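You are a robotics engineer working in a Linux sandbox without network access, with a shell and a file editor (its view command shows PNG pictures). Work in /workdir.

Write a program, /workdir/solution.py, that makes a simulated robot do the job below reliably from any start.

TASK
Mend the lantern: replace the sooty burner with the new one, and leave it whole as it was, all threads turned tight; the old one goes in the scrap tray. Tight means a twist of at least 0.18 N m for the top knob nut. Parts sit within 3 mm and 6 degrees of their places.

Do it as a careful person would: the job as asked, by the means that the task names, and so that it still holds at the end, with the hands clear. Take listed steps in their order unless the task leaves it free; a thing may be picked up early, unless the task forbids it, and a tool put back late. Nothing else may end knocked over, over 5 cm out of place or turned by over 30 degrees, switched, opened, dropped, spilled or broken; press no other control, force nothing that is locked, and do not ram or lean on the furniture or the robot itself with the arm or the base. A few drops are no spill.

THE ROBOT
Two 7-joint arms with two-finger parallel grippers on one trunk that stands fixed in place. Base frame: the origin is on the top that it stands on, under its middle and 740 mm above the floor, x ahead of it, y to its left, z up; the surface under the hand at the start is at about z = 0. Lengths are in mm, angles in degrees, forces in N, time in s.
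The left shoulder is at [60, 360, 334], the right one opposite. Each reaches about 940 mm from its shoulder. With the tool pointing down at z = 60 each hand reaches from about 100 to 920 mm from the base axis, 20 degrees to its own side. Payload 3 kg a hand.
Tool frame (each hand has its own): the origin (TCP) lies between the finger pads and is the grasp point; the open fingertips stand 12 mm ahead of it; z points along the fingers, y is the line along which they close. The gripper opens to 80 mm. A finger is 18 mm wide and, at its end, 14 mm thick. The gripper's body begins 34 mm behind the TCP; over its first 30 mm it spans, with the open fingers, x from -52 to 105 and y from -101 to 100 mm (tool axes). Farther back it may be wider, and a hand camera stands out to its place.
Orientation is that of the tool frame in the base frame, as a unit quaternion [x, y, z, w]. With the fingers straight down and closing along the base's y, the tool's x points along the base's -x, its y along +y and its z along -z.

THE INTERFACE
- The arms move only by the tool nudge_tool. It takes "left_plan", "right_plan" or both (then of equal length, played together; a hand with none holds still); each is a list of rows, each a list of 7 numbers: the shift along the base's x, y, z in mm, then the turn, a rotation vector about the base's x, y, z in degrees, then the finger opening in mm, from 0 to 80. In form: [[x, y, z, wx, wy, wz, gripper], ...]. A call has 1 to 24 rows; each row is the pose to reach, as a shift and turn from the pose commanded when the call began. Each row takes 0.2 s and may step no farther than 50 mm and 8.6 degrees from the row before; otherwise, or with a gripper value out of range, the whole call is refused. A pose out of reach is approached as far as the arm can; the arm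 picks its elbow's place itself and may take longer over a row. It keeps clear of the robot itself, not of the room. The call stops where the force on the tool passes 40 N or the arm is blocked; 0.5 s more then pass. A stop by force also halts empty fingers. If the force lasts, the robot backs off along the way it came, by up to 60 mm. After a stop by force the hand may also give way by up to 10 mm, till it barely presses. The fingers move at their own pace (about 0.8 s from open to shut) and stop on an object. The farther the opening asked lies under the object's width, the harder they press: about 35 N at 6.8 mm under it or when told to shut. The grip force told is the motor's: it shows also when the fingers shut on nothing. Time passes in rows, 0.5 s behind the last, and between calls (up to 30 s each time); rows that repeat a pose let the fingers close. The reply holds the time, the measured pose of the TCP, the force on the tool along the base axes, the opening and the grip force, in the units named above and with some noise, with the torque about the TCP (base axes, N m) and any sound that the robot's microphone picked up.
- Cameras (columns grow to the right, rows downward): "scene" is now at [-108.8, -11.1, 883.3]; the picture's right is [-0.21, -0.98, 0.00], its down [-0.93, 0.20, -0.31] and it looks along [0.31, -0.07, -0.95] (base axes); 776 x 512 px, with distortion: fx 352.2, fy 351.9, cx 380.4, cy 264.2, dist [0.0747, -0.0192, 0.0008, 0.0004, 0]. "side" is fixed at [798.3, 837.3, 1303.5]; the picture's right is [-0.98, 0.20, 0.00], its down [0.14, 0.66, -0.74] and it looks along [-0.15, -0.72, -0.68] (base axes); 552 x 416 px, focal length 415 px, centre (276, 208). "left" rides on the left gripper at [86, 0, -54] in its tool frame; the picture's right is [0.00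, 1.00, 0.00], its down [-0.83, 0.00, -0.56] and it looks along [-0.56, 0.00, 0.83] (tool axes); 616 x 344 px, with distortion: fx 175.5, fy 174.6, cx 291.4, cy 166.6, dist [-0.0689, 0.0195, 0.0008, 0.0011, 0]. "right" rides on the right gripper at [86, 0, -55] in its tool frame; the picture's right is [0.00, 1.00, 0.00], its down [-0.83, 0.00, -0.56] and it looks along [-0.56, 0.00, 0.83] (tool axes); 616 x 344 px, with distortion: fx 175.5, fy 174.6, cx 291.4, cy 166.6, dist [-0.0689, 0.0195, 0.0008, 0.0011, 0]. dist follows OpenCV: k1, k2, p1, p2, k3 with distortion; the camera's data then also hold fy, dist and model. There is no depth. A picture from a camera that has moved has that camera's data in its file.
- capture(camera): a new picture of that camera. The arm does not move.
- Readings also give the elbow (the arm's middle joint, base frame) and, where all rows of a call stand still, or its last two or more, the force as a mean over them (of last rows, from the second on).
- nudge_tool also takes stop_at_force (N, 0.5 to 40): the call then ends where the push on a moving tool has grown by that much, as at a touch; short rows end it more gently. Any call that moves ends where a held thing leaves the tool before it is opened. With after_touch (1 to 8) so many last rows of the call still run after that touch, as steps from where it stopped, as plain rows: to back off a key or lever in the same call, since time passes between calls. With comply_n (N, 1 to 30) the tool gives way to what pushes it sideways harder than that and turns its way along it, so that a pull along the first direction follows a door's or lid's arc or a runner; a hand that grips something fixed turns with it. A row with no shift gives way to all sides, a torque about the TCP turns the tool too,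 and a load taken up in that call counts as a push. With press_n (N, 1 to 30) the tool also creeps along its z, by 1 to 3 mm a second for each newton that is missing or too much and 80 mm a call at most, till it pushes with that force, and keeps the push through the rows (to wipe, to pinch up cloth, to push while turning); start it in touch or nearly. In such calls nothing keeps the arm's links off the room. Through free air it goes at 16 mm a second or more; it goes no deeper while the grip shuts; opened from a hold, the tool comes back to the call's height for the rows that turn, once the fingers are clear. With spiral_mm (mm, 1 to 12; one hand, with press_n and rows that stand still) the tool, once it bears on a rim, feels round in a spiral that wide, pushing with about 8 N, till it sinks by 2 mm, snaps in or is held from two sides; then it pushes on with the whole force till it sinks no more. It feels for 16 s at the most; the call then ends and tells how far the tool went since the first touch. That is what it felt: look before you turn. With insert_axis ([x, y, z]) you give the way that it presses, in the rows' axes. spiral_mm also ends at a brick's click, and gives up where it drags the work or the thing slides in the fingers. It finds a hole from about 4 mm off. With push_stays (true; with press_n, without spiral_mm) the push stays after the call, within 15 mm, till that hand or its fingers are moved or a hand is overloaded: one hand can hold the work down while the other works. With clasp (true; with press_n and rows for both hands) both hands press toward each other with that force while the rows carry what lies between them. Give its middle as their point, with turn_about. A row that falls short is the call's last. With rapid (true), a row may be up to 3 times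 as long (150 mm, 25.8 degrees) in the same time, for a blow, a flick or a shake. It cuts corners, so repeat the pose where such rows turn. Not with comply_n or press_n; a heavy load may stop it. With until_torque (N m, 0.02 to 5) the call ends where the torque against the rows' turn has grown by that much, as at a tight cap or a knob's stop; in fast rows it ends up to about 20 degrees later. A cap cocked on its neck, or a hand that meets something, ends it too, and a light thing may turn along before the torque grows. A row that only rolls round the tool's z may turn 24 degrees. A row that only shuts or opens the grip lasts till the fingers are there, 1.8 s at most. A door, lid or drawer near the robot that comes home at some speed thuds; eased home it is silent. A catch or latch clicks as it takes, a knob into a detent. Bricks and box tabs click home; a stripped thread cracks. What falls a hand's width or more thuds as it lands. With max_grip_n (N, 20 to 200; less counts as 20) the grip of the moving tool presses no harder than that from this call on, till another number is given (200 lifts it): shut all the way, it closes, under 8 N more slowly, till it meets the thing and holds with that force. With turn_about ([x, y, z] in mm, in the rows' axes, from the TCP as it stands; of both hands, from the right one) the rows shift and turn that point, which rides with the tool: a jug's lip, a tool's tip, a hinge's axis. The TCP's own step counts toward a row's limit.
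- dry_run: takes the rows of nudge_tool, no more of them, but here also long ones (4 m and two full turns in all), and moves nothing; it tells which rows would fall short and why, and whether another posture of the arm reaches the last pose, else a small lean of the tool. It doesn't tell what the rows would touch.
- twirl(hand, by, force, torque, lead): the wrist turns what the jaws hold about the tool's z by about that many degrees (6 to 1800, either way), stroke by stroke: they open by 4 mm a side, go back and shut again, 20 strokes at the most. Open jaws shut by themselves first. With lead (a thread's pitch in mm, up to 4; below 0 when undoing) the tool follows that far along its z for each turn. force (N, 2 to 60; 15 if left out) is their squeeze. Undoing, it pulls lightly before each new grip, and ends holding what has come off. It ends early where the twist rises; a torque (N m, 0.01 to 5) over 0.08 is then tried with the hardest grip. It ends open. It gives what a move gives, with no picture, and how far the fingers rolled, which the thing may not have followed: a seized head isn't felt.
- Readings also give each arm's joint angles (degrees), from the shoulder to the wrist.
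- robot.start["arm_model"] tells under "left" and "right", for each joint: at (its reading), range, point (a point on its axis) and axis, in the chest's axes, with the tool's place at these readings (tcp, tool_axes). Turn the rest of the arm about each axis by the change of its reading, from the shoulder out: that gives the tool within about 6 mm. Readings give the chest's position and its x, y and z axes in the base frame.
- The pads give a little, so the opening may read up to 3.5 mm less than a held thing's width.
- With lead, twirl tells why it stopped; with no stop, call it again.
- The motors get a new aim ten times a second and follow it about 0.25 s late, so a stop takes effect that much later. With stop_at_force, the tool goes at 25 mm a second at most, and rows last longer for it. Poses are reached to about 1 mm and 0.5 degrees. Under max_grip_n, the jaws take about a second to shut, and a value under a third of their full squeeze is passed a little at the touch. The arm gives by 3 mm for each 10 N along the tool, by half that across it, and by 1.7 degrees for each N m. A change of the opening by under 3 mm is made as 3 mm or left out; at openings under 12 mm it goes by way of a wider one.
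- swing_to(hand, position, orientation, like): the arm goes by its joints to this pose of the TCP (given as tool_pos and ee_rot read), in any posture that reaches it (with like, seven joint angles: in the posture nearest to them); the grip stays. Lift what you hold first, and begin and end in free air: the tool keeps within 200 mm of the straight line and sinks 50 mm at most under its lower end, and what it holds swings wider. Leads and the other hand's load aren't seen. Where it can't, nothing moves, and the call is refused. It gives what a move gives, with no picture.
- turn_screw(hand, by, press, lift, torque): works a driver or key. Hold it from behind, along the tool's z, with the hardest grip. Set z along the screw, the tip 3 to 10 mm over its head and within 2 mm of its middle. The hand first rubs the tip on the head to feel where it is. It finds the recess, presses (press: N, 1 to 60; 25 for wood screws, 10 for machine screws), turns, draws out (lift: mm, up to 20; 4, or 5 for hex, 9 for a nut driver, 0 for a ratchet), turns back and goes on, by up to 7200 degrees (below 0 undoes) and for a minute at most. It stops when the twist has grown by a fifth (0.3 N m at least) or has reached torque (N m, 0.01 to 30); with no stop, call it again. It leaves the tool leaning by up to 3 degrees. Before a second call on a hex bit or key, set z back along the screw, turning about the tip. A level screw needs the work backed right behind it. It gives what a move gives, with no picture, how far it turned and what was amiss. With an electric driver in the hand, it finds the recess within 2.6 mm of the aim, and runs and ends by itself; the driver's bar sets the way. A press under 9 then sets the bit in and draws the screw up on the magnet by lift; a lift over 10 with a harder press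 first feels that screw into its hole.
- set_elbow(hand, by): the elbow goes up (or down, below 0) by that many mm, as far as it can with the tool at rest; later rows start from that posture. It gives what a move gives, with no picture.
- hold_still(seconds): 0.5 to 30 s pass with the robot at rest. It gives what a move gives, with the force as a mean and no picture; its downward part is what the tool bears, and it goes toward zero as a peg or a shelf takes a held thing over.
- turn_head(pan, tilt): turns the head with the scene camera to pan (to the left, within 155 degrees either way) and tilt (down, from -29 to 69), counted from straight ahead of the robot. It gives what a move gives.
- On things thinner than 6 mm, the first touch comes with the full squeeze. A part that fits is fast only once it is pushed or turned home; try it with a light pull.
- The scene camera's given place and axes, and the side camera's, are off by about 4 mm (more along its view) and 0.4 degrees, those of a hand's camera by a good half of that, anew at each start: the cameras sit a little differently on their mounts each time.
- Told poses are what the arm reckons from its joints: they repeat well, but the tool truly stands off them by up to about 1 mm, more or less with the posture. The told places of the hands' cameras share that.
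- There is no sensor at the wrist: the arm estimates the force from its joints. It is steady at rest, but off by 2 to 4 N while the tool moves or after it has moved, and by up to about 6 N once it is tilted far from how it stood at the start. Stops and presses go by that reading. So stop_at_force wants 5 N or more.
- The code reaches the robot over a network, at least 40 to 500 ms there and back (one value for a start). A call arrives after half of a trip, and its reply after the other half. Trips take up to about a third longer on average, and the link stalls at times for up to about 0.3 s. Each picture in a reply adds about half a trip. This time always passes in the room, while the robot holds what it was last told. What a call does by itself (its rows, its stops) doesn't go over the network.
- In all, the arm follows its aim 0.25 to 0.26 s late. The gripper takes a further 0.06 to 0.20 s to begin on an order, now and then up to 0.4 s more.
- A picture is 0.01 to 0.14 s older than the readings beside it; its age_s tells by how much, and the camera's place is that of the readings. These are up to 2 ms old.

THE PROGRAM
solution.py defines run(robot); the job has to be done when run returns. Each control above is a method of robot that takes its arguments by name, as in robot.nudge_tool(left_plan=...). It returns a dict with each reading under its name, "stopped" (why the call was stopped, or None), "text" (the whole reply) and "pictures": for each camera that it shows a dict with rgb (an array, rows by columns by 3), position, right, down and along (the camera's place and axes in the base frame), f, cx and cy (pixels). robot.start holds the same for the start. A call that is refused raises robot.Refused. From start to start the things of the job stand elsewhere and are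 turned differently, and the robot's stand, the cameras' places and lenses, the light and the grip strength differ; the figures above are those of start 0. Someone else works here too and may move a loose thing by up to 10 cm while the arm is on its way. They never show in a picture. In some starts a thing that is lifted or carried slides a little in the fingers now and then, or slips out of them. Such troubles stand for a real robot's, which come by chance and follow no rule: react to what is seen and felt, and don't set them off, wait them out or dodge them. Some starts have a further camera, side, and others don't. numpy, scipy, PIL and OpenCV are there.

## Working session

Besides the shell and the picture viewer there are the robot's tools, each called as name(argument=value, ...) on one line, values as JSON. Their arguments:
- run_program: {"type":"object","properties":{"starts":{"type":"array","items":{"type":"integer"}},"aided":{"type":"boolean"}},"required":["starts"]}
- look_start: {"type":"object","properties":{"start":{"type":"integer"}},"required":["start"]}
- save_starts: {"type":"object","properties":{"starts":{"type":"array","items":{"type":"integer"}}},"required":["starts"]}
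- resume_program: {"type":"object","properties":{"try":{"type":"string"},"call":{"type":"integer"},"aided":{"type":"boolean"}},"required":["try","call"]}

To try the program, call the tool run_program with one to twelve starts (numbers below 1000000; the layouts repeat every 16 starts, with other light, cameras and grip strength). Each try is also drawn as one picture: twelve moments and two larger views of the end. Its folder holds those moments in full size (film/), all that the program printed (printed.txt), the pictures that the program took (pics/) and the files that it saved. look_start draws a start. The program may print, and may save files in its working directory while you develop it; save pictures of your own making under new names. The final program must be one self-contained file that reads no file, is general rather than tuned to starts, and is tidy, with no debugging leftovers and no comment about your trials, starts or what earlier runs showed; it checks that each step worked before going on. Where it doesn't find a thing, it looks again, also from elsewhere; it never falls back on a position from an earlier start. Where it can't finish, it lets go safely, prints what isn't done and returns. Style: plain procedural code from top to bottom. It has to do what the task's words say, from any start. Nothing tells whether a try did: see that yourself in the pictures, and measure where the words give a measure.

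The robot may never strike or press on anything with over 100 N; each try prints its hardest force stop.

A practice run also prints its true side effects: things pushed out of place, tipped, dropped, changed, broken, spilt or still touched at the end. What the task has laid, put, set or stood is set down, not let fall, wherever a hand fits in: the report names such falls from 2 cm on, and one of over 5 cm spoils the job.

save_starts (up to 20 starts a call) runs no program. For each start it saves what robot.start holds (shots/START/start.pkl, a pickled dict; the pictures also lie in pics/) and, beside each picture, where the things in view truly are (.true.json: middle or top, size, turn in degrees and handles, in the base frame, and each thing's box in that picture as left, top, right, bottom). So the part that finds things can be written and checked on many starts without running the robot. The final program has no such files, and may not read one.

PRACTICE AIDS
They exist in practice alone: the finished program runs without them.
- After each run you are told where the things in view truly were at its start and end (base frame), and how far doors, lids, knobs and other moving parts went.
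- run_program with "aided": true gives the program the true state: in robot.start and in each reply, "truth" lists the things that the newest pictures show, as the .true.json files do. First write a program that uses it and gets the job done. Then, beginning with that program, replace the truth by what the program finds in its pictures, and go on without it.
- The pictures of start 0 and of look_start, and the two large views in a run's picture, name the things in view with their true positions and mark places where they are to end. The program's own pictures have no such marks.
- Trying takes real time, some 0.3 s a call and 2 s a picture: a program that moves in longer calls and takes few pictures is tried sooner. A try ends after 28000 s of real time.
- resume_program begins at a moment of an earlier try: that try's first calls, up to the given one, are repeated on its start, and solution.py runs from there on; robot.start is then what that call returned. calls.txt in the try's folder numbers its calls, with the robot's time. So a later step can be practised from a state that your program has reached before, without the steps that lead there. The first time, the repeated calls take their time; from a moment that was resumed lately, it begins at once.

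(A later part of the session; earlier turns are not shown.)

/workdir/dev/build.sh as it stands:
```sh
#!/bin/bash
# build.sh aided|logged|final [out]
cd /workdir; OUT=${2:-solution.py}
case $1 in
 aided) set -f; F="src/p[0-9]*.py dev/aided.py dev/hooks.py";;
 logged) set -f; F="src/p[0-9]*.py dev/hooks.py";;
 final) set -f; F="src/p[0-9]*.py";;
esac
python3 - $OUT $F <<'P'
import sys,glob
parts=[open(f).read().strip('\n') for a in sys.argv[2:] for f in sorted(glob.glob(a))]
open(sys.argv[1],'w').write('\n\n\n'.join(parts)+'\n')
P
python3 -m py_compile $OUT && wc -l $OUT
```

```bash
cd /workdir; sed -n 331,640p src/p9_job.py; cat dev/hooks.py
```

```text
        free_x, free_y, _ = free_spots(world, name)
        park(world, name, (free_x, free_y, np.hypot(free_x - x[0], free_y - y[0]) / 30))
    raise Blocked('the %s could not be brought within reach' % name)


def fetch(world, name):
    """Take a part from the table with a hand that can bring it to the lantern."""
    for attempt in range(2):
        hand, room = best_hand(world, open_gap(PARTS[name]), table_errand(world, name), lantern_errand(world, name))
        if name == 'nut':
            turner = nut_stroke(world, ('left', 'right'))[0]
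            if room_for(world, turner, *table_errand(world, name), open_gap(PARTS[name])) > 0:
                hand = turner
        if room > SCANT or attempt:
            break
        relay(world, name)
    use(world, hand)
    take(world, name)
    world['kept free'].pop(name, None)


# ---------------------------------------------------------------- the nut


def nut_visits(world, half, way):
    """Chains that come down on the nut and turn by twice half, to the left (way 1) or to the right (-1)."""
    chains = visits(*world['where']['lantern'][:2], [(0, TRAVEL_HEIGHT, 0), (0, NUT_GRIP + 0.1, 0), (0, NUT_GRIP, 0)])
    chains[..., 3] += way * half * np.array([-1, -1, 1])
    return chains


def nut_stroke(world, hands):
    """The hand for the nut and half the longest stroke that it has room for."""
    options = []
    for half in (87, 65, 45, 30, 18):
        for hand in hands:
            options.append((room_for(world, hand, nut_visits(world, half, 1), 0, 40) - world['doubt'][hand], hand, half))
            if options[-1][0] >= AMPLE + 2:
                return hand, half
    return max(options)[1:]


def stroke(world, angle, degrees=22, **options):
    """Grip the nut and turn it by the angle, in rows of that many degrees; gives how far it turned."""
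    hand, part, before = world['hand'], PARTS['nut'], here(world)
    gap = world['gap'][hand] = part['width'] - 8
    poses = between(before, before + [0, 0, PITCH * angle / 360, angle, 0], 45, degrees)[:23]
    reply = nudge(world, np.vstack([[0, 0, 0, 0, 0, 0, gap], rows_to(world, poses)]), max_grip_n=part['squeeze'], **options)
    after = poses[-1]
    if reply['stopped'] or 'out of reach' in reply['text']:
        aim_here(world, hand)
        after[3] = before[3] + angle / 2 + wrapped(here(world)[3] - before[3] - angle / 2)
    if 'press_n' in options:
        after[2] = tool(world, hand)[0][2] - GIVE * reply[hand + '_wrist_force'][2]
    aim_at(world, after)
    if abs(reply[hand + '_finger_gap'] - part['width']) > 4:
        raise Trouble('the fingers have lost the nut')
    return abs(after[3] - before[3])


def release(world):
    """Ease the press on the nut and open the fingers; gives the twist that they bore."""
    hand = world['hand']
    torque, eased = world['reply'][hand + '_torque'][2], here(world, z=tool(world, hand)[0][2])
    rows = rows_to(world, np.array([eased, eased]))
    world['held'], world['gap'][hand], rows[1, 6] = None, 40, 40
    nudge(world, rows)
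    aim_at(world, eased)
    return torque - world['reply'][hand + '_torque'][2]


def go_back(world, start, z, half, way):
    """Come to the start of the next stroke, which is planned anew if the elbow has drifted."""
    hand, start = world['hand'], at_height(start, z)
    centred = start + [0, 0, 0, way * half + wrapped(here(world)[3] - start[3] - way * half), 0]
    nudge(world, rows_to(world, np.vstack([centred, between(centred, start, 45, 22)])))
    aim_at(world, at_height(start, tool(world, hand)[0][2]))
    if abs(here(world)[2] - z) > 1.5:
        glide(world, [start])
    swept = np.array([[start, start + [0, 0, 0, 2 * half * way, 0]]])
    if follow(world, hand, world['joints'][hand][None], swept, 40)[1][0] < min(0, world['stroke room'] - 3):
        glide(world, [here(world, z=TRAVEL_HEIGHT)], 25)
        visit(world, nut_visits(world, half, way))
        glide(world, [here(world, x=start[0], y=start[1]), here(world, x=start[0], y=start[1], z=z + 18)], 30)
        feel_down(world, z, z + 1.5)
        return stroke_start(world, half, way)
    return start


def stroke_start(world, half, way):
    """Take the pose as the start of the strokes, and note how much room they have."""
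    start = here(world, tilt=0)
    glide(world, [start])
    swept = np.array([[start, start + [0, 0, 0, 2 * half * way, 0]]])
    world['stroke room'] = follow(world, world['hand'], world['joints'][world['hand']][None], swept, 40)[1][0]
    return start


def comes_free(world):
    """Pull lightly on the held nut; if the lantern hangs on it, go down again."""
    hand, z = world['hand'], here(world)[2]
    before = world['robot'].hold_still(seconds=0.5)[hand + '_wrist_force'][2]
    free = glide(world, [here(world, z=z + 7)], 2.5, stop_at_force=7)
    if free and world['robot'].hold_still(seconds=0.5)[hand + '_wrist_force'][2] > before - 4:
        return True
    glide(world, [here(world, z=z)], 3)
    return False


def unscrew(world, half):
    """Undo the nut and lift it off.  The first turn is made under pressure, so that the lantern stays."""
    world['gap'][world['hand']], world['steps'] = 50, table_steps('nut')
    visit(world, nut_visits(world, half, 1))
    if not still_there(world, 'nut'):
        raise Missed('lantern')
    glide(world, [over(world, world['where']['nut'], 0, TRAVEL_HEIGHT)])
    if not grasp(world, 'nut', NUT_GRIP):
        raise Missed('nut')
    start, due = stroke_start(world, half, 1), THREAD_TURN + 140
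    turned = stroke(world, min(2 * half, 50), 8, press_n=11)
    for _ in range(150):
        if turned >= due - 1:
            if comes_free(world):
                return lift(world, 'nut')
            due += 2 * half
        if due > 2 * THREAD_TURN:
            break
        release(world)
        start = go_back(world, start, NUT_GRIP + min(THREAD_LENGTH, PITCH * turned / 360), half, 1)
        turned += stroke(world, max(10, (due - turned - 0.5) % (2 * half) + 0.5))
    raise Trouble('the nut does not come off')


def seat_nut(world, half):
    """Find the rod's tip with the held nut: where it fits, it sinks 2 mm lower than beside it."""
    hang = line_up(world, 'nut', nut_visits(world, half, -1))
    aim, axes = here(world), tool_axes(here(world))
    glide(world, [aim + [*(4 * axes[:, 1]), 0, 0]])
    rim = feel_down(world, ROD_TOP + hang - 7, ROD_TOP + hang + 1.5, 1.5)
    for k in range(50 if rim > ROD_TOP + hang - 5 else 0):
        hop = aim + [*(np.sqrt(k) * axes[:, :2] @ [0.65 * np.cos(2.4 * k), 0.42 * np.sin(2.4 * k)]), 0, 0]
        poses = [here(world, z=rim + 2.5)] + [at_height(hop, rim + dz) for dz in (2.5, 2.5, 0.5, -1, -2.5)]
        nudge(world, rows_to(world, np.array(poses)))
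        aim_at(world, poses[-1])
        check_held(world)
        if tool(world, world['hand'])[0][2] < rim - 1.2:
            return
    glide(world, [here(world, z=TRAVEL_HEIGHT)], 14)
    world['stuck'] = 'rod' in world['failed']
    fail(world, 'rod')


def screw_on(world, half):
    """Set the nut on the rod and run it down.  The last strokes are short and press on it, so that the lantern stays."""
    seat_nut(world, half)
    start, turned, twists = stroke_start(world, half, -1), 0, [0, 0, 0]
    put_on(world, 'nut')
    while np.mean(twists[-3:]) < TIGHT + 0.06 and len(twists) < 150 and turned < THREAD_TURN + 1100:
        angle = min(2 * half, THREAD_TURN - 70 - turned)
        if angle < 20:
            turned += stroke(world, -20, 4, press_n=11)
        else:
            turned += stroke(world, -angle, press_n=8) if turned < 400 else stroke(world, -angle)
        twists.append(release(world) * (angle < 20))
        start = go_back(world, start, NUT_GRIP + max(0, THREAD_LENGTH - PITCH * turned / 360), half, -1)
    world['twist'] = np.mean(twists[-3:])
    glide(world, [here(world, z=TRAVEL_HEIGHT)], 25)


# ---------------------------------------------------------------- the job


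def begin(robot):
    """What the program knows, about the arms, about the things, and about how the job is going."""
    world = {'robot': robot, 'dice': np.random.default_rng(0), 'hand': 'left', 'held': None, 'joints': {}, 'pose': {},
             'aim': {}, 'gap': dict.fromkeys(SIDE, 80), 'mount': {}, 'mount errors': {'left': [], 'right': []},
             'scene shift': np.zeros(3), 'where': {}, 'stance': {}, 'blocks': {}, 'refuted': {}, 'kept free': {},
             'stack': ['sooty burner'] + WHOLE[1:], 'raised': 0, 'left at': {}, 'taken at': {}, 'prepared': False,
             'scrapped': False, 'twist': 0, 'stuck': False, 'failed': {}, 'doubt': dict.fromkeys(SIDE, 0)}
    note(world, robot.start)
    for hand in SIDE:
        aim_here(world, hand)
    return world


def prepare(world):
    """Bring the new burner within reach and keep room for the parts that need most."""
    relay(world, 'burner')
    reserve(world)
    world['prepared'] = True


def pick_next(world):
    """Take the part whose turn it is."""
    stack = world['stack']
    for name in world['blocks']:
        if name in PARTS and world['stance'][name][1] > 45 and not (name == 'sooty burner' and world['scrapped']):
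            return pick_fallen(world, name)
    if not world['prepared']:
        return prepare(world)
    if 'sooty burner' not in stack and not world['raised']:
        if world['scrapped']:
            return fetch(world, WHOLE[len(stack)])
        return pick_anyhow(world, 'sooty burner', [[value] for value in (*world['where']['tray'][:2], 0)])
    name = stack[-1]
    if world['raised'] and name in world['failed']:
        return find_loose(world, name, on_rod=False)
    if name == 'nut' and not world['raised']:
        hand, half = nut_stroke(world, ('left', 'right'))
        use(world, hand)
        return unscrew(world, half)
    onward = tray_errand(world) if name == 'sooty burner' else parking_errand(world, name)
    use(world, best_hand(world, open_gap(PARTS[name]), lantern_errand(world, name), onward)[0])
    take(world, name)


def place_held(world):
    """Put the held part where it belongs at this stage."""
    name = world['held']
    if name == 'sooty burner':
        scrap(world, name)
    elif not world['scrapped'] or name != WHOLE[len(world['stack'])] or world['steps'] != table_steps(name):
        park(world, name)
    elif name == 'nut':
        screw_on(world, nut_stroke(world, [world['hand']])[1])
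    else:
        thread(world, name)


def next_step(world):
    """Pick or place a part.  A part that cannot be brought to its place is put down, to be gripped anew."""
    name = world['held']
    try:
        if name is None:
            pick_next(world)
        elif world['stuck']:
            world['stuck'] = False
            park(world, name)
        else:
            place_held(world)
            world['doubt'], world['failed'] = dict.fromkeys(SIDE, 0), {}
    except Blocked:
        world['doubt'][world['hand']] += 12
        world['stuck'] = world['held'] is not None
        if world['doubt'][world['hand']] > 30:
            world['kept free'] = {}
        raise
    except Dropped as dropped:
        name, world['stuck'] = str(dropped), False
        set_gap(world, open_gap(PARTS[name]))
        glide(world, [here(world, z=max(here(world)[2], clear_height(PARTS[name])))], 25)
        find_loose(world, name)
        raise


def finish(world):
    """Take the hand away and see that the lantern stands whole."""
    whole = sight(world, look(world, world['hand']), 'lantern', world['where']['lantern'], NEAR)
    rise(world)
    if not whole:
        raise Trouble('the lantern does not look whole')


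def mend(world):
    survey(world)
    setbacks = 0
    for _ in range(150):
        if world['stack'] == WHOLE and not world['raised']:
            return finish(world)
        try:
            next_step(world)
        except Missed:
            setbacks += 1
            if setbacks > 30:
                break
    raise Trouble('there were too many setbacks')


def let_go_safely(world):
    """Stand what the hand holds on the table, or else on what is under it, and bring the hand up."""
    name = world['held']
    if name and np.linalg.norm(here(world)[:2] - world['where']['lantern'][:2]) > 12:
        with suppress(Trouble, Missed):
            park(world, name)
    if world['held']:
        feel_down(world, 25, np.inf)
        world['held'] = None
    set_gap(world, min(80, world['reply'][world['hand'] + '_finger_gap'] + 24))
    glide(world, [here(world, z=max(here(world)[2], TRAVEL_HEIGHT + 35))], 25)


def run(robot):
    world = begin(robot)
    try:
        mend(world)
    except (Trouble, Missed, robot.Refused) as trouble:
        print('Stopped:', trouble)
        with suppress(robot.Refused):
            let_go_safely(world)
    left = [] if world['scrapped'] else ['the old burner is not in the scrap tray']
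    left += ['the %s is not on the lantern' % name for name in WHOLE if name not in world['stack']]
    left += [] if world['twist'] >= TIGHT or 'sooty burner' in world['stack'] else ['the nut is not tight']
    print('Not done: ' + '; '.join(left) if left else 'The lantern is mended.')

# ================================================================ development only: logging
import pickle, time, sys, traceback
np.set_printoptions(precision=1, suppress=True, linewidth=200)
LOG = {'shots': [], 'truth': {}, 'calls': 0}
def SAVE(world, camera, label, reply):
    picture = dict(reply['pictures'][camera]); picture['rgb'] = cv2.imencode('.png', picture['rgb'])[1]
    LOG['shots'].append({'label': label, 'camera': camera, 'picture': picture, 'truth': reply.get('truth'), 'call': LOG['calls'],
        'reply': {k: v for k, v in world['reply'].items() if k not in ('pictures', 'truth')}, 'held': world['held'], 'stack': list(world['stack']),
        'where': {k: v.copy() for k, v in world['where'].items()}})
class Logged:
    def __init__(self, robot): self.robot, self.start, self.Refused = robot, robot.start, robot.Refused
    def __getattr__(self, name):
        def call(**kw):
            LOG['calls'] += 1
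            try: r = getattr(self.robot, name)(**kw)
            except self.Refused as e:
                print('  #%d %s REFUSED %s' % (LOG['calls'], name, e)); raise
            if name == 'capture':
                LOG['T'] = {t['name']: t for t in r.get('truth') or []}
                if r['pictures']: SAVE(LOG['world'], kw['camera'], LOG['op'], r)
            h = kw.get('hand') or ('left' if 'left_plan' in kw else 'right' if 'right_plan' in kw else LOG.get('h', 'left')); LOG['h'] = h
            opts = {k: v for k, v in kw.items() if k in ('press_n', 'until_torque', 'spiral_mm')}
            if name == 'dry_run':
                if 'short' in r['text']: print('  #%d dry:' % LOG['calls'], r['text'][:200])
            elif 'time_s' in r and h + '_tool_pos' in r:
                A = Rotation.from_quat(r[h + '_ee_rot']).as_matrix(); hd, tl = np.degrees(np.arctan2([A[0, 1], A[2, 0]], [-A[1, 1], -A[2, 2]]))
                extra = ['touch' if 'as much as was asked' in l else l[:110] for l in r['text'].split('\n') if not l.startswith(('stops so far', 'left_', 'right_', 'chest', 'head', 'time_s', 'left joints', 'right joints', 'truth')) and l]
                print('  #%d t%.0f %s %s n%d %s h%.0f t%.0f g%.1f F%s Tz%.2f q%s' % (LOG['calls'], r['time_s'], name[:5], h[0], len(kw.get(h + '_plan', [])), np.array(r[h + '_tool_pos']), hd, tl,
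                      r[h + '_finger_gap'], np.round(r[h + '_wrist_force']).astype(int), r[h + '_torque'][2], np.round(r[h + '_joint angles']).astype(int)), opts or '', extra or '')
            for t in r.get('truth', []) or []:
                if t['name'] in ('teal t-shirt',): continue
                if t['name'] == 'scrap tray': t = dict(t, centre=[*t.get('centre', t.get('top'))[:2], 4], tilt=0)
                c = np.array(t.get('centre', t.get('top'))); old = LOG['truth'].get(t['name']); held = LOG['world']['held']
                if old is not None and (np.abs(c - old[0]).max() > 3.5 or abs(t.get('tilt', 0) - old[1]) > 2) and not (held and TRUE_NAMES[held] == t['name']):
                    print('      TRUTH', t['name'], old[0], '->', c, 'tilt', t.get('tilt'), 'yaw', t['yaw']); old = None
                if old is None or (held and TRUE_NAMES[held] == t['name']): LOG['truth'][t['name']] = (c, t.get('tilt', 0))
            return r
        return call
TRUE_NAMES = {'nut': 'top knob nut', 'shade': 'lantern shade', 'chimney': 'slotted chimney', 'shield': 'heat shield', 'globe': 'lantern globe',
        'mantle': 'gauze mantle', 'sooty burner': 'sooty burner', 'burner': 'burner'}
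def traced(f):
    def g(world, *a, **k):
        LOG['op'] = ' '.join([f.__name__] + [str(x) for x in a if isinstance(x, (str, int))]); print('>', LOG['op']); return f(world, *a, **k)
    return g
for _n in ('take', 'park', 'thread', 'scrap', 'relay', 'reserve', 'unscrew', 'seat_nut', 'screw_on', 'rest', 'survey', 'search', 'find_loose', 'pick_fallen', 'pick_anyhow', 'finish', 'let_go_safely'): globals()[_n] = traced(globals()[_n])
TRUE_ALL = dict(TRUE_NAMES, lantern='hire lantern tank', tray='scrap tray', leaflet='lantern leaflet', stand='spare part stand')
_spot, _sight, _look = spot, sight, look
def spot(*a, **k):
    r = _spot(*a, **k); LOG['score'] = r[1]; return r
def true_place(name):
    t = LOG.get('T', {}).get(TRUE_ALL[name])
    if t is None: return None
    c = np.array(t.get('centre', t.get('top')), float); a = np.radians(t['yaw'])
    return np.array([*(c[:2] - (name == 'lantern') * np.array([np.cos(a), np.sin(a)])), c[2] - PARTS[name]['height'] / 2 if name in PARTS else 0])
def sight(world, view, name, centre, reach, fallen=False):
    r = _sight(world, view, name, centre, reach, fallen); p = true_place(name)
    print('    SIGHT', view.get('camera'), name, 'reach', reach, 'F' * fallen, 'ok' if r else 'NO', '%.2f' % LOG.get('score', 1), *([world['where'][name], np.array(world['stance'][name], float)] if r else []),
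          *(['err', world['where'][name] - p] if r and p is not None else ['true', p])); return r
def look(world, camera):
    v = _look(world, camera)
    if world['held'] and camera == world['hand']:
        p = true_place(world['held']); o = world['offset']
        print('    HELD', world['held'], o, '%.2f' % LOG.get('score', 1), *(['err', o + v['tcp'] - p] if p is not None and o is not None and 'tcp' in v else []))
    return v
_release = release
def release(world):
    v = _release(world); T = {t['name']: t['yaw'] for t in world['reply'].get('truth') or []}
    print('twist %.2f' % v, 'tank', T.get('hire lantern tank'), 'rel', wrapped(T.get('hire lantern tank', 0) - T.get('top knob nut', 0))); return v
_next = next_step
def next_step(world):
    try: _next(world)
    except Missed as m: print('SETBACK', repr(m)); raise
_begin, _run = begin, run
def begin(robot):
    LOG['world'] = _begin(robot); return LOG['world']
def run(robot):
    import contextlib
    LOG.update(shots=[], truth={}, calls=0, op='', T={t['name']: t for t in robot.start.get('truth') or []}); t0 = time.process_time()
    with open('log.txt', 'w', buffering=1) as f, contextlib.redirect_stdout(f if type(robot).__name__ != 'Mock' else sys.stdout):
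        try: _run(Logged(robot))
        except Exception as e: traceback.print_exc(file=sys.stdout); print('CRASH', repr(e)[:80])
    print('cpu', round(time.process_time() - t0), ' | '.join(l.strip()[:70] for l in open('log.txt') if l.startswith(('SETBACK', 'Not done', 'CRASH', 'Stopped')))[:300], 'twist', round(LOG['world'].get('twist', -1), 2))
    pickle.dump(LOG['shots'], open('shots.pkl', 'wb'))
```

run_program(starts=[0,1,2,10,13,14,15,18], aided=true)

```text
start 0: the program ran to its end; ended at 32 s after 14 calls; force stops 0; side effects: none; picture: runs/028_start0/film.png
truly, at the start (base frame, mm): hire lantern tank middle [92.0, -191.0, 99.0], turned -157.0 degrees; burner middle [127.0, -545.0, 18.0], turned -15.0 degrees; lantern shade middle [93.0, -190.0, 175.0], turned -157.0 degrees; top knob nut middle [93.0, -190.0, 200.0], turned -157.0 degrees; sooty burner middle [93.0, -190.0, 87.0], turned -157.0 degrees; scrap tray top [184.0, 220.0, 4.0], turned -54.0 degrees; teal t-shirt middle [571.0, -566.0, 37.0], its own corners (two of the hem, then the upper outer ends) [[492.0, -570.0, 6.0], [564.0, -562.0, 6.0], [620.0, -664.0, 6.0], [516.0, -489.0, 6.0]], the middle of its top edge [655.0, -588.0, 10.0], 21% lying open; washing basket middle [568.0, -575.0, 40.0], turned -90.0 degrees; lantern leaflet middle [328.0, -175.0, 133.0], turned -98.0 degrees; spare part stand middle [171.0, -493.0, 11.0], turned -103.0 degrees
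truly, at the end (base frame, mm): hire lantern tank middle [92.0, -191.0, 99.0], turned -157.0 degrees; burner middle [127.0, -545.0, 18.0], turned -15.0 degrees; lantern shade middle [93.0, -190.0, 175.0], turned -157.0 degrees; top knob nut middle [93.0, -190.0, 200.0], turned -157.0 degrees; sooty burner middle [93.0, -190.0, 87.0], turned -157.0 degrees; scrap tray top [184.0, 220.0, 4.0], turned -54.0 degrees; spare part stand middle [171.0, -493.0, 11.0], turned -103.0 degrees; lantern leaflet middle [328.0, -175.0, 133.0], turned -98.0 degrees; washing basket middle [568.0, -575.0, 40.0], turned -90.0 degrees
cpu 11 CRASH TypeError("can't multiply sequence by non-int of type 'numpy.boo twist 0

start 1: the program ran to its end; ended at 34 s after 15 calls; force stops 0; side effects: none; picture: runs/028_start1/film.png
truly, at the start (base frame, mm): hire lantern tank middle [164.0, -171.0, 99.0], turned -125.0 degrees; burner middle [195.0, -345.0, 21.0], turned -171.0 degrees; lantern shade middle [165.0, -170.0, 175.0], turned -125.0 degrees; top knob nut middle [165.0, -170.0, 200.0], turned -125.0 degrees; sooty burner middle [165.0, -170.0, 87.0], turned -125.0 degrees; scrap tray top [229.0, 334.0, 4.0], turned -98.0 degrees; lantern leaflet middle [440.0, 58.0, 133.0], turned -82.0 degrees; teal t-shirt middle [621.0, -416.0, 37.0], its own corners (two of the hem, then the upper outer ends) [[542.0, -420.0, 6.0], [614.0, -412.0, 6.0], [670.0, -514.0, 6.0], [566.0, -339.0, 6.0]], the middle of its top edge [705.0, -438.0, 10.0], 21% lying open; washing basket middle [618.0, -425.0, 40.0], turned -90.0 degrees; spare part stand middle [230.0, -383.0, 11.0], turned -115.0 degrees
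truly, at the end (base frame, mm): hire lantern tank middle [164.0, -171.0, 99.0], turned -125.0 degrees; burner middle [195.0, -345.0, 21.0], turned -171.0 degrees; gauze mantle middle [165.0, -170.0, 117.0], turned -125.0 degrees; lantern globe middle [165.0, -170.0, 110.0], turned -125.0 degrees; lantern shade middle [165.0, -170.0, 175.0], turned -125.0 degrees; top knob nut middle [165.0, -170.0, 200.0], turned -125.0 degrees; sooty burner middle [165.0, -170.0, 87.0], turned -125.0 degrees; scrap tray top [229.0, 334.0, 4.0], turned -98.0 degrees; spare part stand middle [230.0, -383.0, 11.0], turned -115.0 degrees; teal t-shirt middle [621.0, -416.0, 37.0], its own corners (two of the hem, then the upper outer ends) [[542.0, -420.0, 6.0], [614.0, -412.0, 6.0], [670.0, -514.0, 6.0], [566.0, -339.0, 6.0]], the middle of its top edge [705.0, -438.0, 10.0], 21% lying open; washing basket middle [618.0, -425.0, 40.0], turned -90.0 degrees
cpu 12 CRASH TypeError("can't multiply sequence by non-int of type 'numpy.boo twist 0

start 2: the program ran to its end; ended at 38 s after 16 calls; force stops 0; side effects: none; picture: runs/028_start2/film.png
truly, at the start (base frame, mm): hire lantern tank middle [127.0, -193.0, 99.0], turned -62.0 degrees; burner middle [193.0, -412.0, 18.0], turned -150.0 degrees; gauze mantle middle [126.0, -192.0, 117.0], turned -62.0 degrees; lantern globe middle [126.0, -192.0, 110.0], turned -62.0 degrees; heat shield middle [126.0, -192.0, 153.0], turned -62.0 degrees; lantern shade middle [126.0, -192.0, 175.0], turned -62.0 degrees; top knob nut middle [126.0, -192.0, 200.0], turned -62.0 degrees; sooty burner middle [126.0, -192.0, 87.0], turned -62.0 degrees; scrap tray top [250.0, 214.0, 4.0], turned -114.0 degrees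; lantern leaflet middle [425.0, -141.0, 133.0], turned -87.0 degrees
truly, at the end (base frame, mm): hire lantern tank middle [127.0, -193.0, 99.0], turned -62.0 degrees; burner middle [193.0, -412.0, 18.0], turned -150.0 degrees; gauze mantle middle [126.0, -192.0, 117.0], turned -62.0 degrees; lantern globe middle [126.0, -192.0, 110.0], turned -62.0 degrees; heat shield middle [126.0, -192.0, 153.0], turned -62.0 degrees; slotted chimney middle [126.0, -192.0, 160.0], turned -62.0 degrees; lantern shade middle [126.0, -192.0, 175.0], turned -62.0 degrees; top knob nut middle [126.0, -192.0, 200.0], turned -62.0 degrees; sooty burner middle [126.0, -192.0, 87.0], turned -62.0 degrees; scrap tray top [250.0, 214.0, 4.0], turned -114.0 degrees; spare part stand middle [208.0, -480.0, 11.0], turned -110.0 degrees; lantern leaflet middle [425.0, -141.0, 133.0], turned -87.0 degrees; teal t-shirt middle [621.0, -516.0, 37.0], its own corners (two of the hem, then the upper outer ends) [[542.0, -520.0, 6.0], [614.0, -512.0, 6.0], [670.0, -614.0, 6.0], [566.0, -439.0, 6.0]], the middle of its top edge [705.0, -538.0, 10.0], 21% lying open; washing basket middle [618.0, -525.0, 40.0], turned -90.0 degrees
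cpu 14 CRASH TypeError("can't multiply sequence by non-int of type 'numpy.boo twist 0

start 10: the program ran to its end; ended at 34 s after 15 calls; force stops 0; side effects: none; picture: runs/028_start10/film.png
truly, at the start (base frame, mm): hire lantern tank middle [87.0, -199.0, 99.0], turned -74.0 degrees; burner middle [195.0, -335.0, 21.0], turned -146.0 degrees; gauze mantle middle [87.0, -198.0, 117.0], turned -74.0 degrees; lantern globe middle [87.0, -198.0, 110.0], turned -74.0 degrees; lantern shade middle [87.0, -198.0, 175.0], turned -74.0 degrees; top knob nut middle [87.0, -198.0, 200.0], turned -74.0 degrees; sooty burner middle [87.0, -198.0, 87.0], turned -74.0 degrees; scrap tray top [225.0, 337.0, 4.0], turned -105.0 degrees; lantern leaflet middle [376.0, 14.0, 133.0], turned -91.0 degrees; spare part stand middle [231.0, -336.0, 11.0], turned -102.0 degrees; teal t-shirt middle [621.0, -416.0, 37.0], its own corners (two of the hem, then the upper outer ends) [[542.0, -420.0, 6.0], [614.0, -412.0, 6.0], [670.0, -514.0, 6.0], [566.0, -339.0, 6.0]], the middle of its top edge [705.0, -438.0, 10.0], 21% lying open
truly, at the end (base frame, mm): hire lantern tank middle [87.0, -199.0, 99.0], turned -74.0 degrees; burner middle [195.0, -335.0, 21.0], turned -146.0 degrees; gauze mantle middle [87.0, -198.0, 117.0], turned -74.0 degrees; lantern globe middle [87.0, -198.0, 110.0], turned -74.0 degrees; heat shield middle [87.0, -198.0, 153.0], turned -74.0 degrees; slotted chimney middle [87.0, -198.0, 160.0], turned -74.0 degrees; lantern shade middle [87.0, -198.0, 175.0], turned -74.0 degrees; top knob nut middle [87.0, -198.0, 200.0], turned -74.0 degrees; sooty burner middle [87.0, -198.0, 87.0], turned -74.0 degrees; scrap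 tray top [225.0, 337.0, 4.0], turned -105.0 degrees; spare part stand middle [231.0, -336.0, 11.0], turned -102.0 degrees; lantern leaflet middle [376.0, 14.0, 133.0], turned -91.0 degrees; teal t-shirt middle [621.0, -416.0, 37.0], its own corners (two of the hem, then the upper outer ends) [[542.0, -420.0, 6.0], [614.0, -412.0, 6.0], [670.0, -514.0, 6.0], [566.0, -339.0, 6.0]], the middle of its top edge [705.0, -438.0, 10.0], 21% lying open; washing basket middle [618.0, -425.0, 40.0], turned -90.0 degrees
cpu 11 CRASH TypeError("can't multiply sequence by non-int of type 'numpy.boo twist 0

start 13: the program ran to its end; ended at 50 s after 19 calls; force stops 0; side effects: none; picture: runs/028_start13/film.png
truly, at the start (base frame, mm): hire lantern tank middle [129.0, 128.0, 99.0], turned -147.0 degrees; burner middle [164.0, -265.0, 21.0], turned 90.0 degrees; lantern globe middle [129.0, 128.0, 110.0], turned -147.0 degrees; lantern shade middle [129.0, 128.0, 175.0], turned -147.0 degrees; top knob nut middle [129.0, 128.0, 200.0], turned -147.0 degrees; sooty burner middle [129.0, 128.0, 87.0], turned -147.0 degrees; scrap tray top [263.0, 412.0, 4.0], turned -72.0 degrees; lantern leaflet middle [444.0, 84.0, 133.0], turned -81.0 degrees; scrap tray middle [263.0, 412.0, 15.0], turned -72.0 degrees
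truly, at the end (base frame, mm): hire lantern tank middle [129.0, 128.0, 99.0], turned -147.0 degrees; burner middle [164.0, -265.0, 21.0], turned 90.0 degrees; lantern shade middle [129.0, 128.0, 175.0], turned -147.0 degrees; top knob nut middle [129.0, 128.0, 200.0], turned -147.0 degrees; scrap tray top [263.0, 412.0, 4.0], turned -72.0 degrees; spare part stand middle [213.0, -268.0, 11.0], turned -96.0 degrees; carrier parts board middle [292.0, -250.0, -276.0], turned -90.0 degrees; lantern leaflet middle [444.0, 84.0, 133.0], turned -81.0 degrees
cpu 12 CRASH TypeError("can't multiply sequence by non-int of type 'numpy.boo twist 0

start 14: the program ran to its end; ended at 35 s after 14 calls; force stops 0; side effects: none; picture: runs/028_start14/film.png
truly, at the start (base frame, mm): hire lantern tank middle [108.0, -140.0, 99.0], turned -83.0 degrees; burner middle [229.0, -538.0, 12.0], turned -37.0 degrees; gauze mantle middle [108.0, -140.0, 117.0], turned -83.0 degrees; lantern globe middle [108.0, -140.0, 110.0], turned -83.0 degrees; lantern shade middle [108.0, -140.0, 175.0], turned -83.0 degrees; top knob nut middle [108.0, -140.0, 200.0], turned -83.0 degrees; scrap tray top [161.0, 189.0, 4.0], turned -71.0 degrees; lantern leaflet middle [390.0, -90.0, 133.0], turned -99.0 degrees; teal t-shirt middle [571.0, -566.0, 37.0], its own corners (two of the hem, then the upper outer ends) [[492.0, -570.0, 6.0], [564.0, -562.0, 6.0], [620.0, -664.0, 6.0], [516.0, -489.0, 6.0]], the middle of its top edge [655.0, -588.0, 10.0], 21% lying open; washing basket middle [568.0, -575.0, 40.0], turned -90.0 degrees; spare part stand middle [189.0, -435.0, 11.0], turned -89.0 degrees
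truly, at the end (base frame, mm): hire lantern tank middle [108.0, -140.0, 99.0], turned -83.0 degrees; burner middle [229.0, -538.0, 12.0], turned -37.0 degrees; gauze mantle middle [108.0, -140.0, 117.0], turned -83.0 degrees; lantern globe middle [108.0, -140.0, 110.0], turned -83.0 degrees; lantern shade middle [108.0, -140.0, 175.0], turned -83.0 degrees; top knob nut middle [108.0, -140.0, 200.0], turned -83.0 degrees; sooty burner middle [108.0, -140.0, 87.0], turned -83.0 degrees; scrap tray top [161.0, 189.0, 4.0], turned -71.0 degrees; spare part stand middle [189.0, -435.0, 11.0], turned -89.0 degrees; washing basket middle [568.0, -575.0, 40.0], turned -90.0 degrees; teal t-shirt middle [571.0, -566.0, 37.0], its own corners (two of the hem, then the upper outer ends) [[492.0, -570.0, 6.0], [564.0, -562.0, 6.0], [620.0, -664.0, 6.0], [516.0, -489.0, 6.0]], the middle of its top edge [655.0, -588.0, 10.0], 21% lying open
cpu 12 CRASH TypeError("can't multiply sequence by non-int of type 'numpy.boo twist 0

start 15: the program ran to its end; ended at 36 s after 14 calls; force stops 0; side effects: none; picture: runs/028_start15/film.png
truly, at the start (base frame, mm): hire lantern tank middle [27.0, -142.0, 99.0], turned -93.0 degrees; burner middle [146.0, -481.0, 19.0], turned 69.0 degrees; lantern shade middle [27.0, -141.0, 175.0], turned -93.0 degrees; top knob nut middle [27.0, -141.0, 200.0], turned -93.0 degrees; scrap tray top [225.0, 196.0, 4.0], turned -70.0 degrees; lantern leaflet middle [372.0, -171.0, 133.0], turned -80.0 degrees; teal t-shirt middle [571.0, -566.0, 37.0], its own corners (two of the hem, then the upper outer ends) [[492.0, -570.0, 6.0], [564.0, -562.0, 6.0], [620.0, -664.0, 6.0], [516.0, -489.0, 6.0]], the middle of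 its top edge [655.0, -588.0, 10.0], 21% lying open; washing basket middle [568.0, -575.0, 40.0], turned -90.0 degrees; spare part stand middle [192.0, -521.0, 11.0], turned -111.0 degrees
truly, at the end (base frame, mm): hire lantern tank middle [27.0, -142.0, 99.0], turned -93.0 degrees; burner middle [146.0, -481.0, 19.0], turned 69.0 degrees; lantern shade middle [27.0, -141.0, 175.0], turned -93.0 degrees; top knob nut middle [27.0, -141.0, 200.0], turned -93.0 degrees; scrap tray top [225.0, 196.0, 4.0], turned -70.0 degrees; spare part stand middle [192.0, -521.0, 11.0], turned -111.0 degrees; lantern leaflet middle [372.0, -171.0, 133.0], turned -80.0 degrees; teal t-shirt middle [571.0, -566.0, 37.0], its own corners (two of the hem, then the upper outer ends) [[492.0, -570.0, 6.0], [564.0, -562.0, 6.0], [620.0, -664.0, 6.0], [516.0, -489.0, 6.0]], the middle of its top edge [655.0, -588.0, 10.0], 21% lying open; washing basket middle [568.0, -575.0, 40.0], turned -90.0 degrees
cpu 12 CRASH TypeError("can't multiply sequence by non-int of type 'numpy.boo twist 0

start 18: the program ran to its end; ended at 34 s after 16 calls; force stops 0; side effects: none; picture: runs/028_start18/film.png
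truly, at the start (base frame, mm): hire lantern tank middle [127.0, -193.0, 99.0], turned -62.0 degrees; burner middle [193.0, -412.0, 18.0], turned -150.0 degrees; gauze mantle middle [126.0, -192.0, 117.0], turned -62.0 degrees; lantern globe middle [126.0, -192.0, 110.0], turned -62.0 degrees; lantern shade middle [126.0, -192.0, 175.0], turned -62.0 degrees; top knob nut middle [126.0, -192.0, 200.0], turned -62.0 degrees; sooty burner middle [126.0, -192.0, 87.0], turned -62.0 degrees; scrap tray top [250.0, 214.0, 4.0], turned -114.0 degrees; lantern leaflet middle [425.0, -141.0, 133.0], turned -87.0 degrees; spare part stand middle [208.0, -480.0, 11.0], turned -110.0 degrees; teal t-shirt middle [621.0, -516.0, 37.0], its own corners (two of the hem, then the upper outer ends) [[542.0, -520.0, 6.0], [614.0, -512.0, 6.0], [670.0, -614.0, 6.0], [566.0, -439.0, 6.0]], the middle of its top edge [705.0, -538.0, 10.0], 21% lying open; washing basket middle [618.0, -525.0, 40.0], turned -90.0 degrees
truly, at the end (base frame, mm): hire lantern tank middle [127.0, -193.0, 99.0], turned -62.0 degrees; burner middle [193.0, -412.0, 18.0], turned -150.0 degrees; gauze mantle middle [126.0, -192.0, 117.0], turned -62.0 degrees; lantern globe middle [126.0, -192.0, 110.0], turned -62.0 degrees; heat shield middle [126.0, -192.0, 153.0], turned -62.0 degrees; slotted chimney middle [126.0, -192.0, 160.0], turned -62.0 degrees; lantern shade middle [126.0, -192.0, 175.0], turned -62.0 degrees; top knob nut middle [126.0, -192.0, 200.0], turned -62.0 degrees; sooty burner middle [126.0, -192.0, 87.0], turned -62.0 degrees; scrap tray top [250.0, 214.0, 4.0], turned -114.0 degrees; spare part stand middle [208.0, -480.0, 11.0], turned -110.0 degrees; lantern leaflet middle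 [425.0, -141.0, 133.0], turned -87.0 degrees; teal t-shirt middle [621.0, -516.0, 37.0], its own corners (two of the hem, then the upper outer ends) [[542.0, -520.0, 6.0], [614.0, -512.0, 6.0], [670.0, -614.0, 6.0], [566.0, -439.0, 6.0]], the middle of its top edge [705.0, -538.0, 10.0], 21% lying open; washing basket middle [618.0, -525.0, 40.0], turned -90.0 degrees
cpu 11 CRASH TypeError("can't multiply sequence by non-int of type 'numpy.boo twist 0
```

```bash
cd /workdir; cut -c1-200 runs/028_start0/log.txt | tail -50; grep -h SIGHT runs/028_start*/log.txt | cut -c1-150 | tail -60
```

```text
  #7 t21 swing r n0 [ 514.2 -430.8  406. ] h176 t12 g80.1 F[ 0  1 -1] Tz0.08 q[-86 -37  67 118  17  86 -22]  
  #8 t23 swing r n0 [ 280.1 -400.1  329.7] h150 t25 g80.1 F[0 0 1] Tz0.03 q[-78 -69  48 152  32 111 -30]  
  #10 t24 nudge r n1 [ 280.3 -400.2  329.8] h150 t25 g80.1 F[0 0 1] Tz-0.01 q[-78 -69  48 152  32 111 -30]  
    SIGHT right leaflet reach 18  ok 0.76 [ 326.2 -175.8    0. ] [-97.4   0. ] err [-1.8 -0.8  0. ]
    SIGHT right stand reach 300  ok 0.89 [ 168.8 -494.8    0. ] [-12.6   0. ] err [-2.2 -1.8  0. ]
    SIGHT right burner reach 300  ok 0.56 [ 121.8 -552.3    0. ] [0. 0.] err [-5.2 -7.3 -6. ]
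> relay burner
> pick_anyhow burner
  #13 t32 nudge r n17 [ 122.3 -553.6   78.6] h110 t44 g58.1 F[2 0 3] Tz0.14 q[-123    8   49  160   -9   59    6]  
Traceback (most recent call last):
  File "solution.py", line 1828, in run
    try: _run(Logged(robot))
         ~~~~^^^^^^^^^^^^^^^
  File "solution.py", line 1738, in run
    mend(world)
    ~~~~^^^^^^^
  File "solution.py", line 1714, in mend
    next_step(world)
    ~~~~~~~~~^^^^^^^
  File "solution.py", line 1819, in next_step
    try: _next(world)
         ~~~~~^^^^^^^
  File "solution.py", line 1678, in next_step
    pick_next(world)
    ~~~~~~~~~^^^^^^^
  File "solution.py", line 1643, in pick_next
    return prepare(world)
  File "solution.py", line 1631, in prepare
    relay(world, 'burner')
    ~~~~~^^^^^^^^^^^^^^^^^
  File "solution.py", line 1791, in g
    LOG['op'] = ' '.join([f.__name__] + [str(x) for x in a if isinstance(x, (str, int))]); print('>', LOG['op']); return f(world, *a, **k)
                                                                                                                         ~^^^^^^^^^^^^^^^^
  File "solution.py", line 1436, in relay
    pick_anyhow(world, name, (x, y, costs))
    ~~~~~~~~~~~^^^^^^^^^^^^^^^^^^^^^^^^^^^^
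  File "solution.py", line 1791, in g
    LOG['op'] = ' '.join([f.__name__] + [str(x) for x in a if isinstance(x, (str, int))]); print('>', LOG['op']); return f(world, *a, **k)
                                                                                                                         ~^^^^^^^^^^^^^^^^
  File "solution.py", line 1386, in pick_anyhow
    if not still_there(world, name):
           ~~~~~~~~~~~^^^^^^^^^^^^^
  File "solution.py", line 1043, in still_there
    if sight(world, view, name, before, NEAR + 15 * fallen, fallen):
       ~~~~~^^^^^^^^^^^^^^^^^^^^^^^^^^^^^^^^^^^^^^^^^^^^^^^^^^^^^^^
  File "solution.py", line 1805, in sight
    print('    SIGHT', view.get('camera'), name, 'reach', reach, 'F' * fallen, 'ok' if r else 'NO', '%.2f' % LOG.get('score', 1), *([world['where'][name], np.array(world['stance'][name], float)] if r 
                                                                 ~~~~^~~~~~~~
TypeError: can't multiply sequence by non-int of type 'numpy.bool'
CRASH TypeError("can't multiply sequence by non-int of type 'numpy.bool'")
    SIGHT scene leaflet reach 300  ok 0.84 [ 325.9 -167.6    0. ] [-97.6   0. ] err [-2.1  7.4  0. ]
    SIGHT scene lantern reach 400  ok 0.79 [  92.8 -184.9    0. ] [0. 0.] err [-0.1  5.7  0. ]
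    SIGHT scene tray reach 400  ok 0.86 [179.5 224.5   0. ] [127.   0.] err [-4.5  4.5  0. ]
    SIGHT right leaflet reach 18  ok 0.76 [ 326.2 -175.8    0. ] [-97.4   0. ] err [-1.8 -0.8  0. ]
    SIGHT right stand reach 300  ok 0.89 [ 168.8 -494.8    0. ] [-12.6   0. ] err [-2.2 -1.8  0. ]
    SIGHT right burner reach 300  ok 0.56 [ 121.8 -552.3    0. ] [0. 0.] err [-5.2 -7.3 -6. ]
    print('    SIGHT', view.get('camera'), name, 'reach', reach, 'F' * fallen, 'ok' if r else 'NO', '%.2f' % LOG.get('score', 1), *([world['where'][na
    SIGHT scene leaflet reach 300  ok 0.90 [439.2  68.7   0. ] [-82.   0.] err [-0.8 10.7  0. ]
    SIGHT scene lantern reach 400  ok 0.77 [ 161.7 -158.8    0. ] [0. 0.] err [-2.8 11.4  0. ]
    SIGHT scene tray reach 400  ok 0.84 [229.  346.5   0. ] [80.5  0. ] err [ 0.  12.5  0. ]
    SIGHT right leaflet reach 18  ok 0.63 [440.6  55.2   0. ] [-81.8   0. ] true None
    SIGHT right stand reach 300  ok 0.78 [ 227.8 -384.1    0. ] [65.2  0. ] err [-2.2 -1.1  0. ]
    SIGHT right burner reach 300  ok 0.78 [ 192.9 -344.4    9. ] [0. 0.] err [-2.1  0.6  0. ]
    print('    SIGHT', view.get('camera'), name, 'reach', reach, 'F' * fallen, 'ok' if r else 'NO', '%.2f' % LOG.get('score', 1), *([world['where'][na
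    SIGHT scene leaflet reach 300  ok 0.87 [376.7  19.2   0. ] [-90.8   0. ] err [0.7 5.2 0. ]
    SIGHT scene lantern reach 400  ok 0.76 [  87.7 -194.6    0. ] [0. 0.] err [1.  3.4 0. ]
    SIGHT scene tray reach 400  ok 0.84 [223.2 343.1   0. ] [73.6  0. ] err [-1.8  6.1  0. ]
    SIGHT right leaflet reach 18  ok 0.61 [374.4  12.8   0. ] [-90.2   0. ] true None
    SIGHT right stand reach 300  ok 0.80 [ 229.3 -336.1    0. ] [-11.2   0. ] err [-1.7 -0.1  0. ]
    SIGHT right burner reach 300  ok 0.77 [ 193.9 -334.6    9. ] [0. 0.] err [-1.1  0.4  0. ]
    print('    SIGHT', view.get('camera'), name, 'reach', reach, 'F' * fallen, 'ok' if r else 'NO', '%.2f' % LOG.get('score', 1), *([world['where'][na
    SIGHT scene leaflet reach 300  ok 0.91 [442.   89.2   0. ] [-81.2   0. ] err [-2.   5.2  0. ]
    SIGHT scene lantern reach 400  ok 0.81 [126.4 132.8   0. ] [0. 0.] err [-3.4  4.3  0. ]
    SIGHT scene tray reach 400  ok 0.72 [255.7 418.1   0. ] [107.4   0. ] err [-7.3  6.1  0. ]
    SIGHT right leaflet reach 18  ok 0.62 [447.   81.8   0. ] [-81.2   0. ] true None
    SIGHT right stand reach 300  ok 0.79 [ 213.2 -269.8    0. ] [85.2  0. ] err [ 0.2 -1.8  0. ]
    SIGHT right burner reach 300  ok 0.72 [ 164.1 -265.6    9. ] [0. 0.] err [ 0.1 -0.6  0. ]
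    print('    SIGHT', view.get('camera'), name, 'reach', reach, 'F' * fallen, 'ok' if r else 'NO', '%.2f' % LOG.get('score', 1), *([world['where'][na
    SIGHT scene leaflet reach 300  ok 0.87 [384.1 -87.3   0. ] [-99.2   0. ] err [-5.9  2.7  0. ]
    SIGHT scene lantern reach 400  ok 0.81 [ 102.2 -138.4    0. ] [0. 0.] err [-5.7  0.6  0. ]
    SIGHT scene tray reach 400  ok 0.81 [151.8 192.2   0. ] [110.2   0. ] err [-9.2  3.2  0. ]
    SIGHT right leaflet reach 18  ok 0.69 [388.6 -87.3   0. ] [-99.2   0. ] err [-1.4  2.7  0. ]
    SIGHT right stand reach 300  ok 0.95 [ 185.9 -434.6    0. ] [1.4 0. ] err [-3.1  0.4  0. ]
    SIGHT right burner reach 300  ok 0.63 [ 226.4 -537.5    0. ] [0. 0.] err [-2.6  0.5  0. ]
    print('    SIGHT', view.get('camera'), name, 'reach', reach, 'F' * fallen, 'ok' if r else 'NO', '%.2f' % LOG.get('score', 1), *([world['where'][na
    SIGHT scene leaflet reach 300  ok 0.90 [ 373.3 -173.5    0. ] [-80.7   0. ] err [ 1.3 -2.5  0. ]
    SIGHT scene lantern reach 400  ok 0.85 [  27.2 -141.8    0. ] [0. 0.] err [ 0.2 -0.8  0. ]
    SIGHT scene tray reach 400  ok 0.86 [226.3 196.2   0. ] [110.2   0. ] err [1.3 0.2 0. ]
    SIGHT right leaflet reach 18  ok 0.79 [ 370.4 -172.6    0. ] [-79.9   0. ] err [-1.6 -1.6  0. ]
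    SIGHT right stand reach 300  ok 0.83 [ 188.8 -521.8    0. ] [69.5  0. ] err [-3.2 -0.8  0. ]
    SIGHT right burner reach 300  ok 0.53 [ 144.1 -482.6    0. ] [0. 0.] err [-1.9 -1.6 -7. ]
    print('    SIGHT', view.get('camera'), name, 'reach', reach, 'F' * fallen, 'ok' if r else 'NO', '%.2f' % LOG.get('score', 1), *([world['where'][na
    SIGHT scene leaflet reach 300  ok 0.89 [ 430.  -143.7    0. ] [-87.5   0. ] err [ 5.  -2.7  0. ]
    SIGHT scene lantern reach 400  ok 0.79 [ 127.6 -194.     0. ] [0. 0.] err [ 1.1 -1.9  0. ]
    SIGHT scene tray reach 400  ok 0.85 [252.9 215.3   0. ] [66.2  0. ] err [2.9 1.3 0. ]
    SIGHT right leaflet reach 18  ok 0.72 [ 422.4 -143.8    0. ] [-86.6   0. ] err [-2.6 -2.8  0. ]
    SIGHT right stand reach 300  ok 0.85 [ 206.3 -482.3    0. ] [69.8  0. ] err [-1.7 -2.3  0. ]
    SIGHT right burner reach 300  ok 0.75 [ 192.3 -413.1    6.3] [71.4 19.2] err [-0.7 -1.1  0.3]
    print('    SIGHT', view.get('camera'), name, 'reach', reach, 'F' * fallen, 'ok' if r else 'NO', '%.2f' % LOG.get('score', 1), *([world['where'][na
    SIGHT scene leaflet reach 300  ok 0.91 [ 423.  -146.4    0. ] [-86.6   0. ] err [-2.  -5.4  0. ]
    SIGHT scene lantern reach 400  ok 0.81 [ 124.2 -194.1    0. ] [0. 0.] err [-2.3 -2.   0. ]
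    SIGHT scene tray reach 400  ok 0.83 [247.5 209.7   0. ] [66.2  0. ] err [-2.5 -4.3  0. ]
    SIGHT right leaflet reach 18  ok 0.71 [ 424.8 -143.2    0. ] [-86.4   0. ] err [-0.2 -2.2  0. ]
    SIGHT right stand reach 300  ok 0.87 [ 207.2 -481.2    0. ] [69.  0.] err [-0.8 -1.2  0. ]
    SIGHT right burner reach 300  ok 0.72 [ 192.8 -412.6    6.1] [69.  22.4] err [-0.2 -0.6  0.1]
    print('    SIGHT', view.get('camera'), name, 'reach', reach, 'F' * fallen, 'ok' if r else 'NO', '%.2f' % LOG.get('score', 1), *([world['where'][na
```

```bash
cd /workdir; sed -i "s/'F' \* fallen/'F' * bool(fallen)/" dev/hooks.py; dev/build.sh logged
```

```text
1831 solution.py
```

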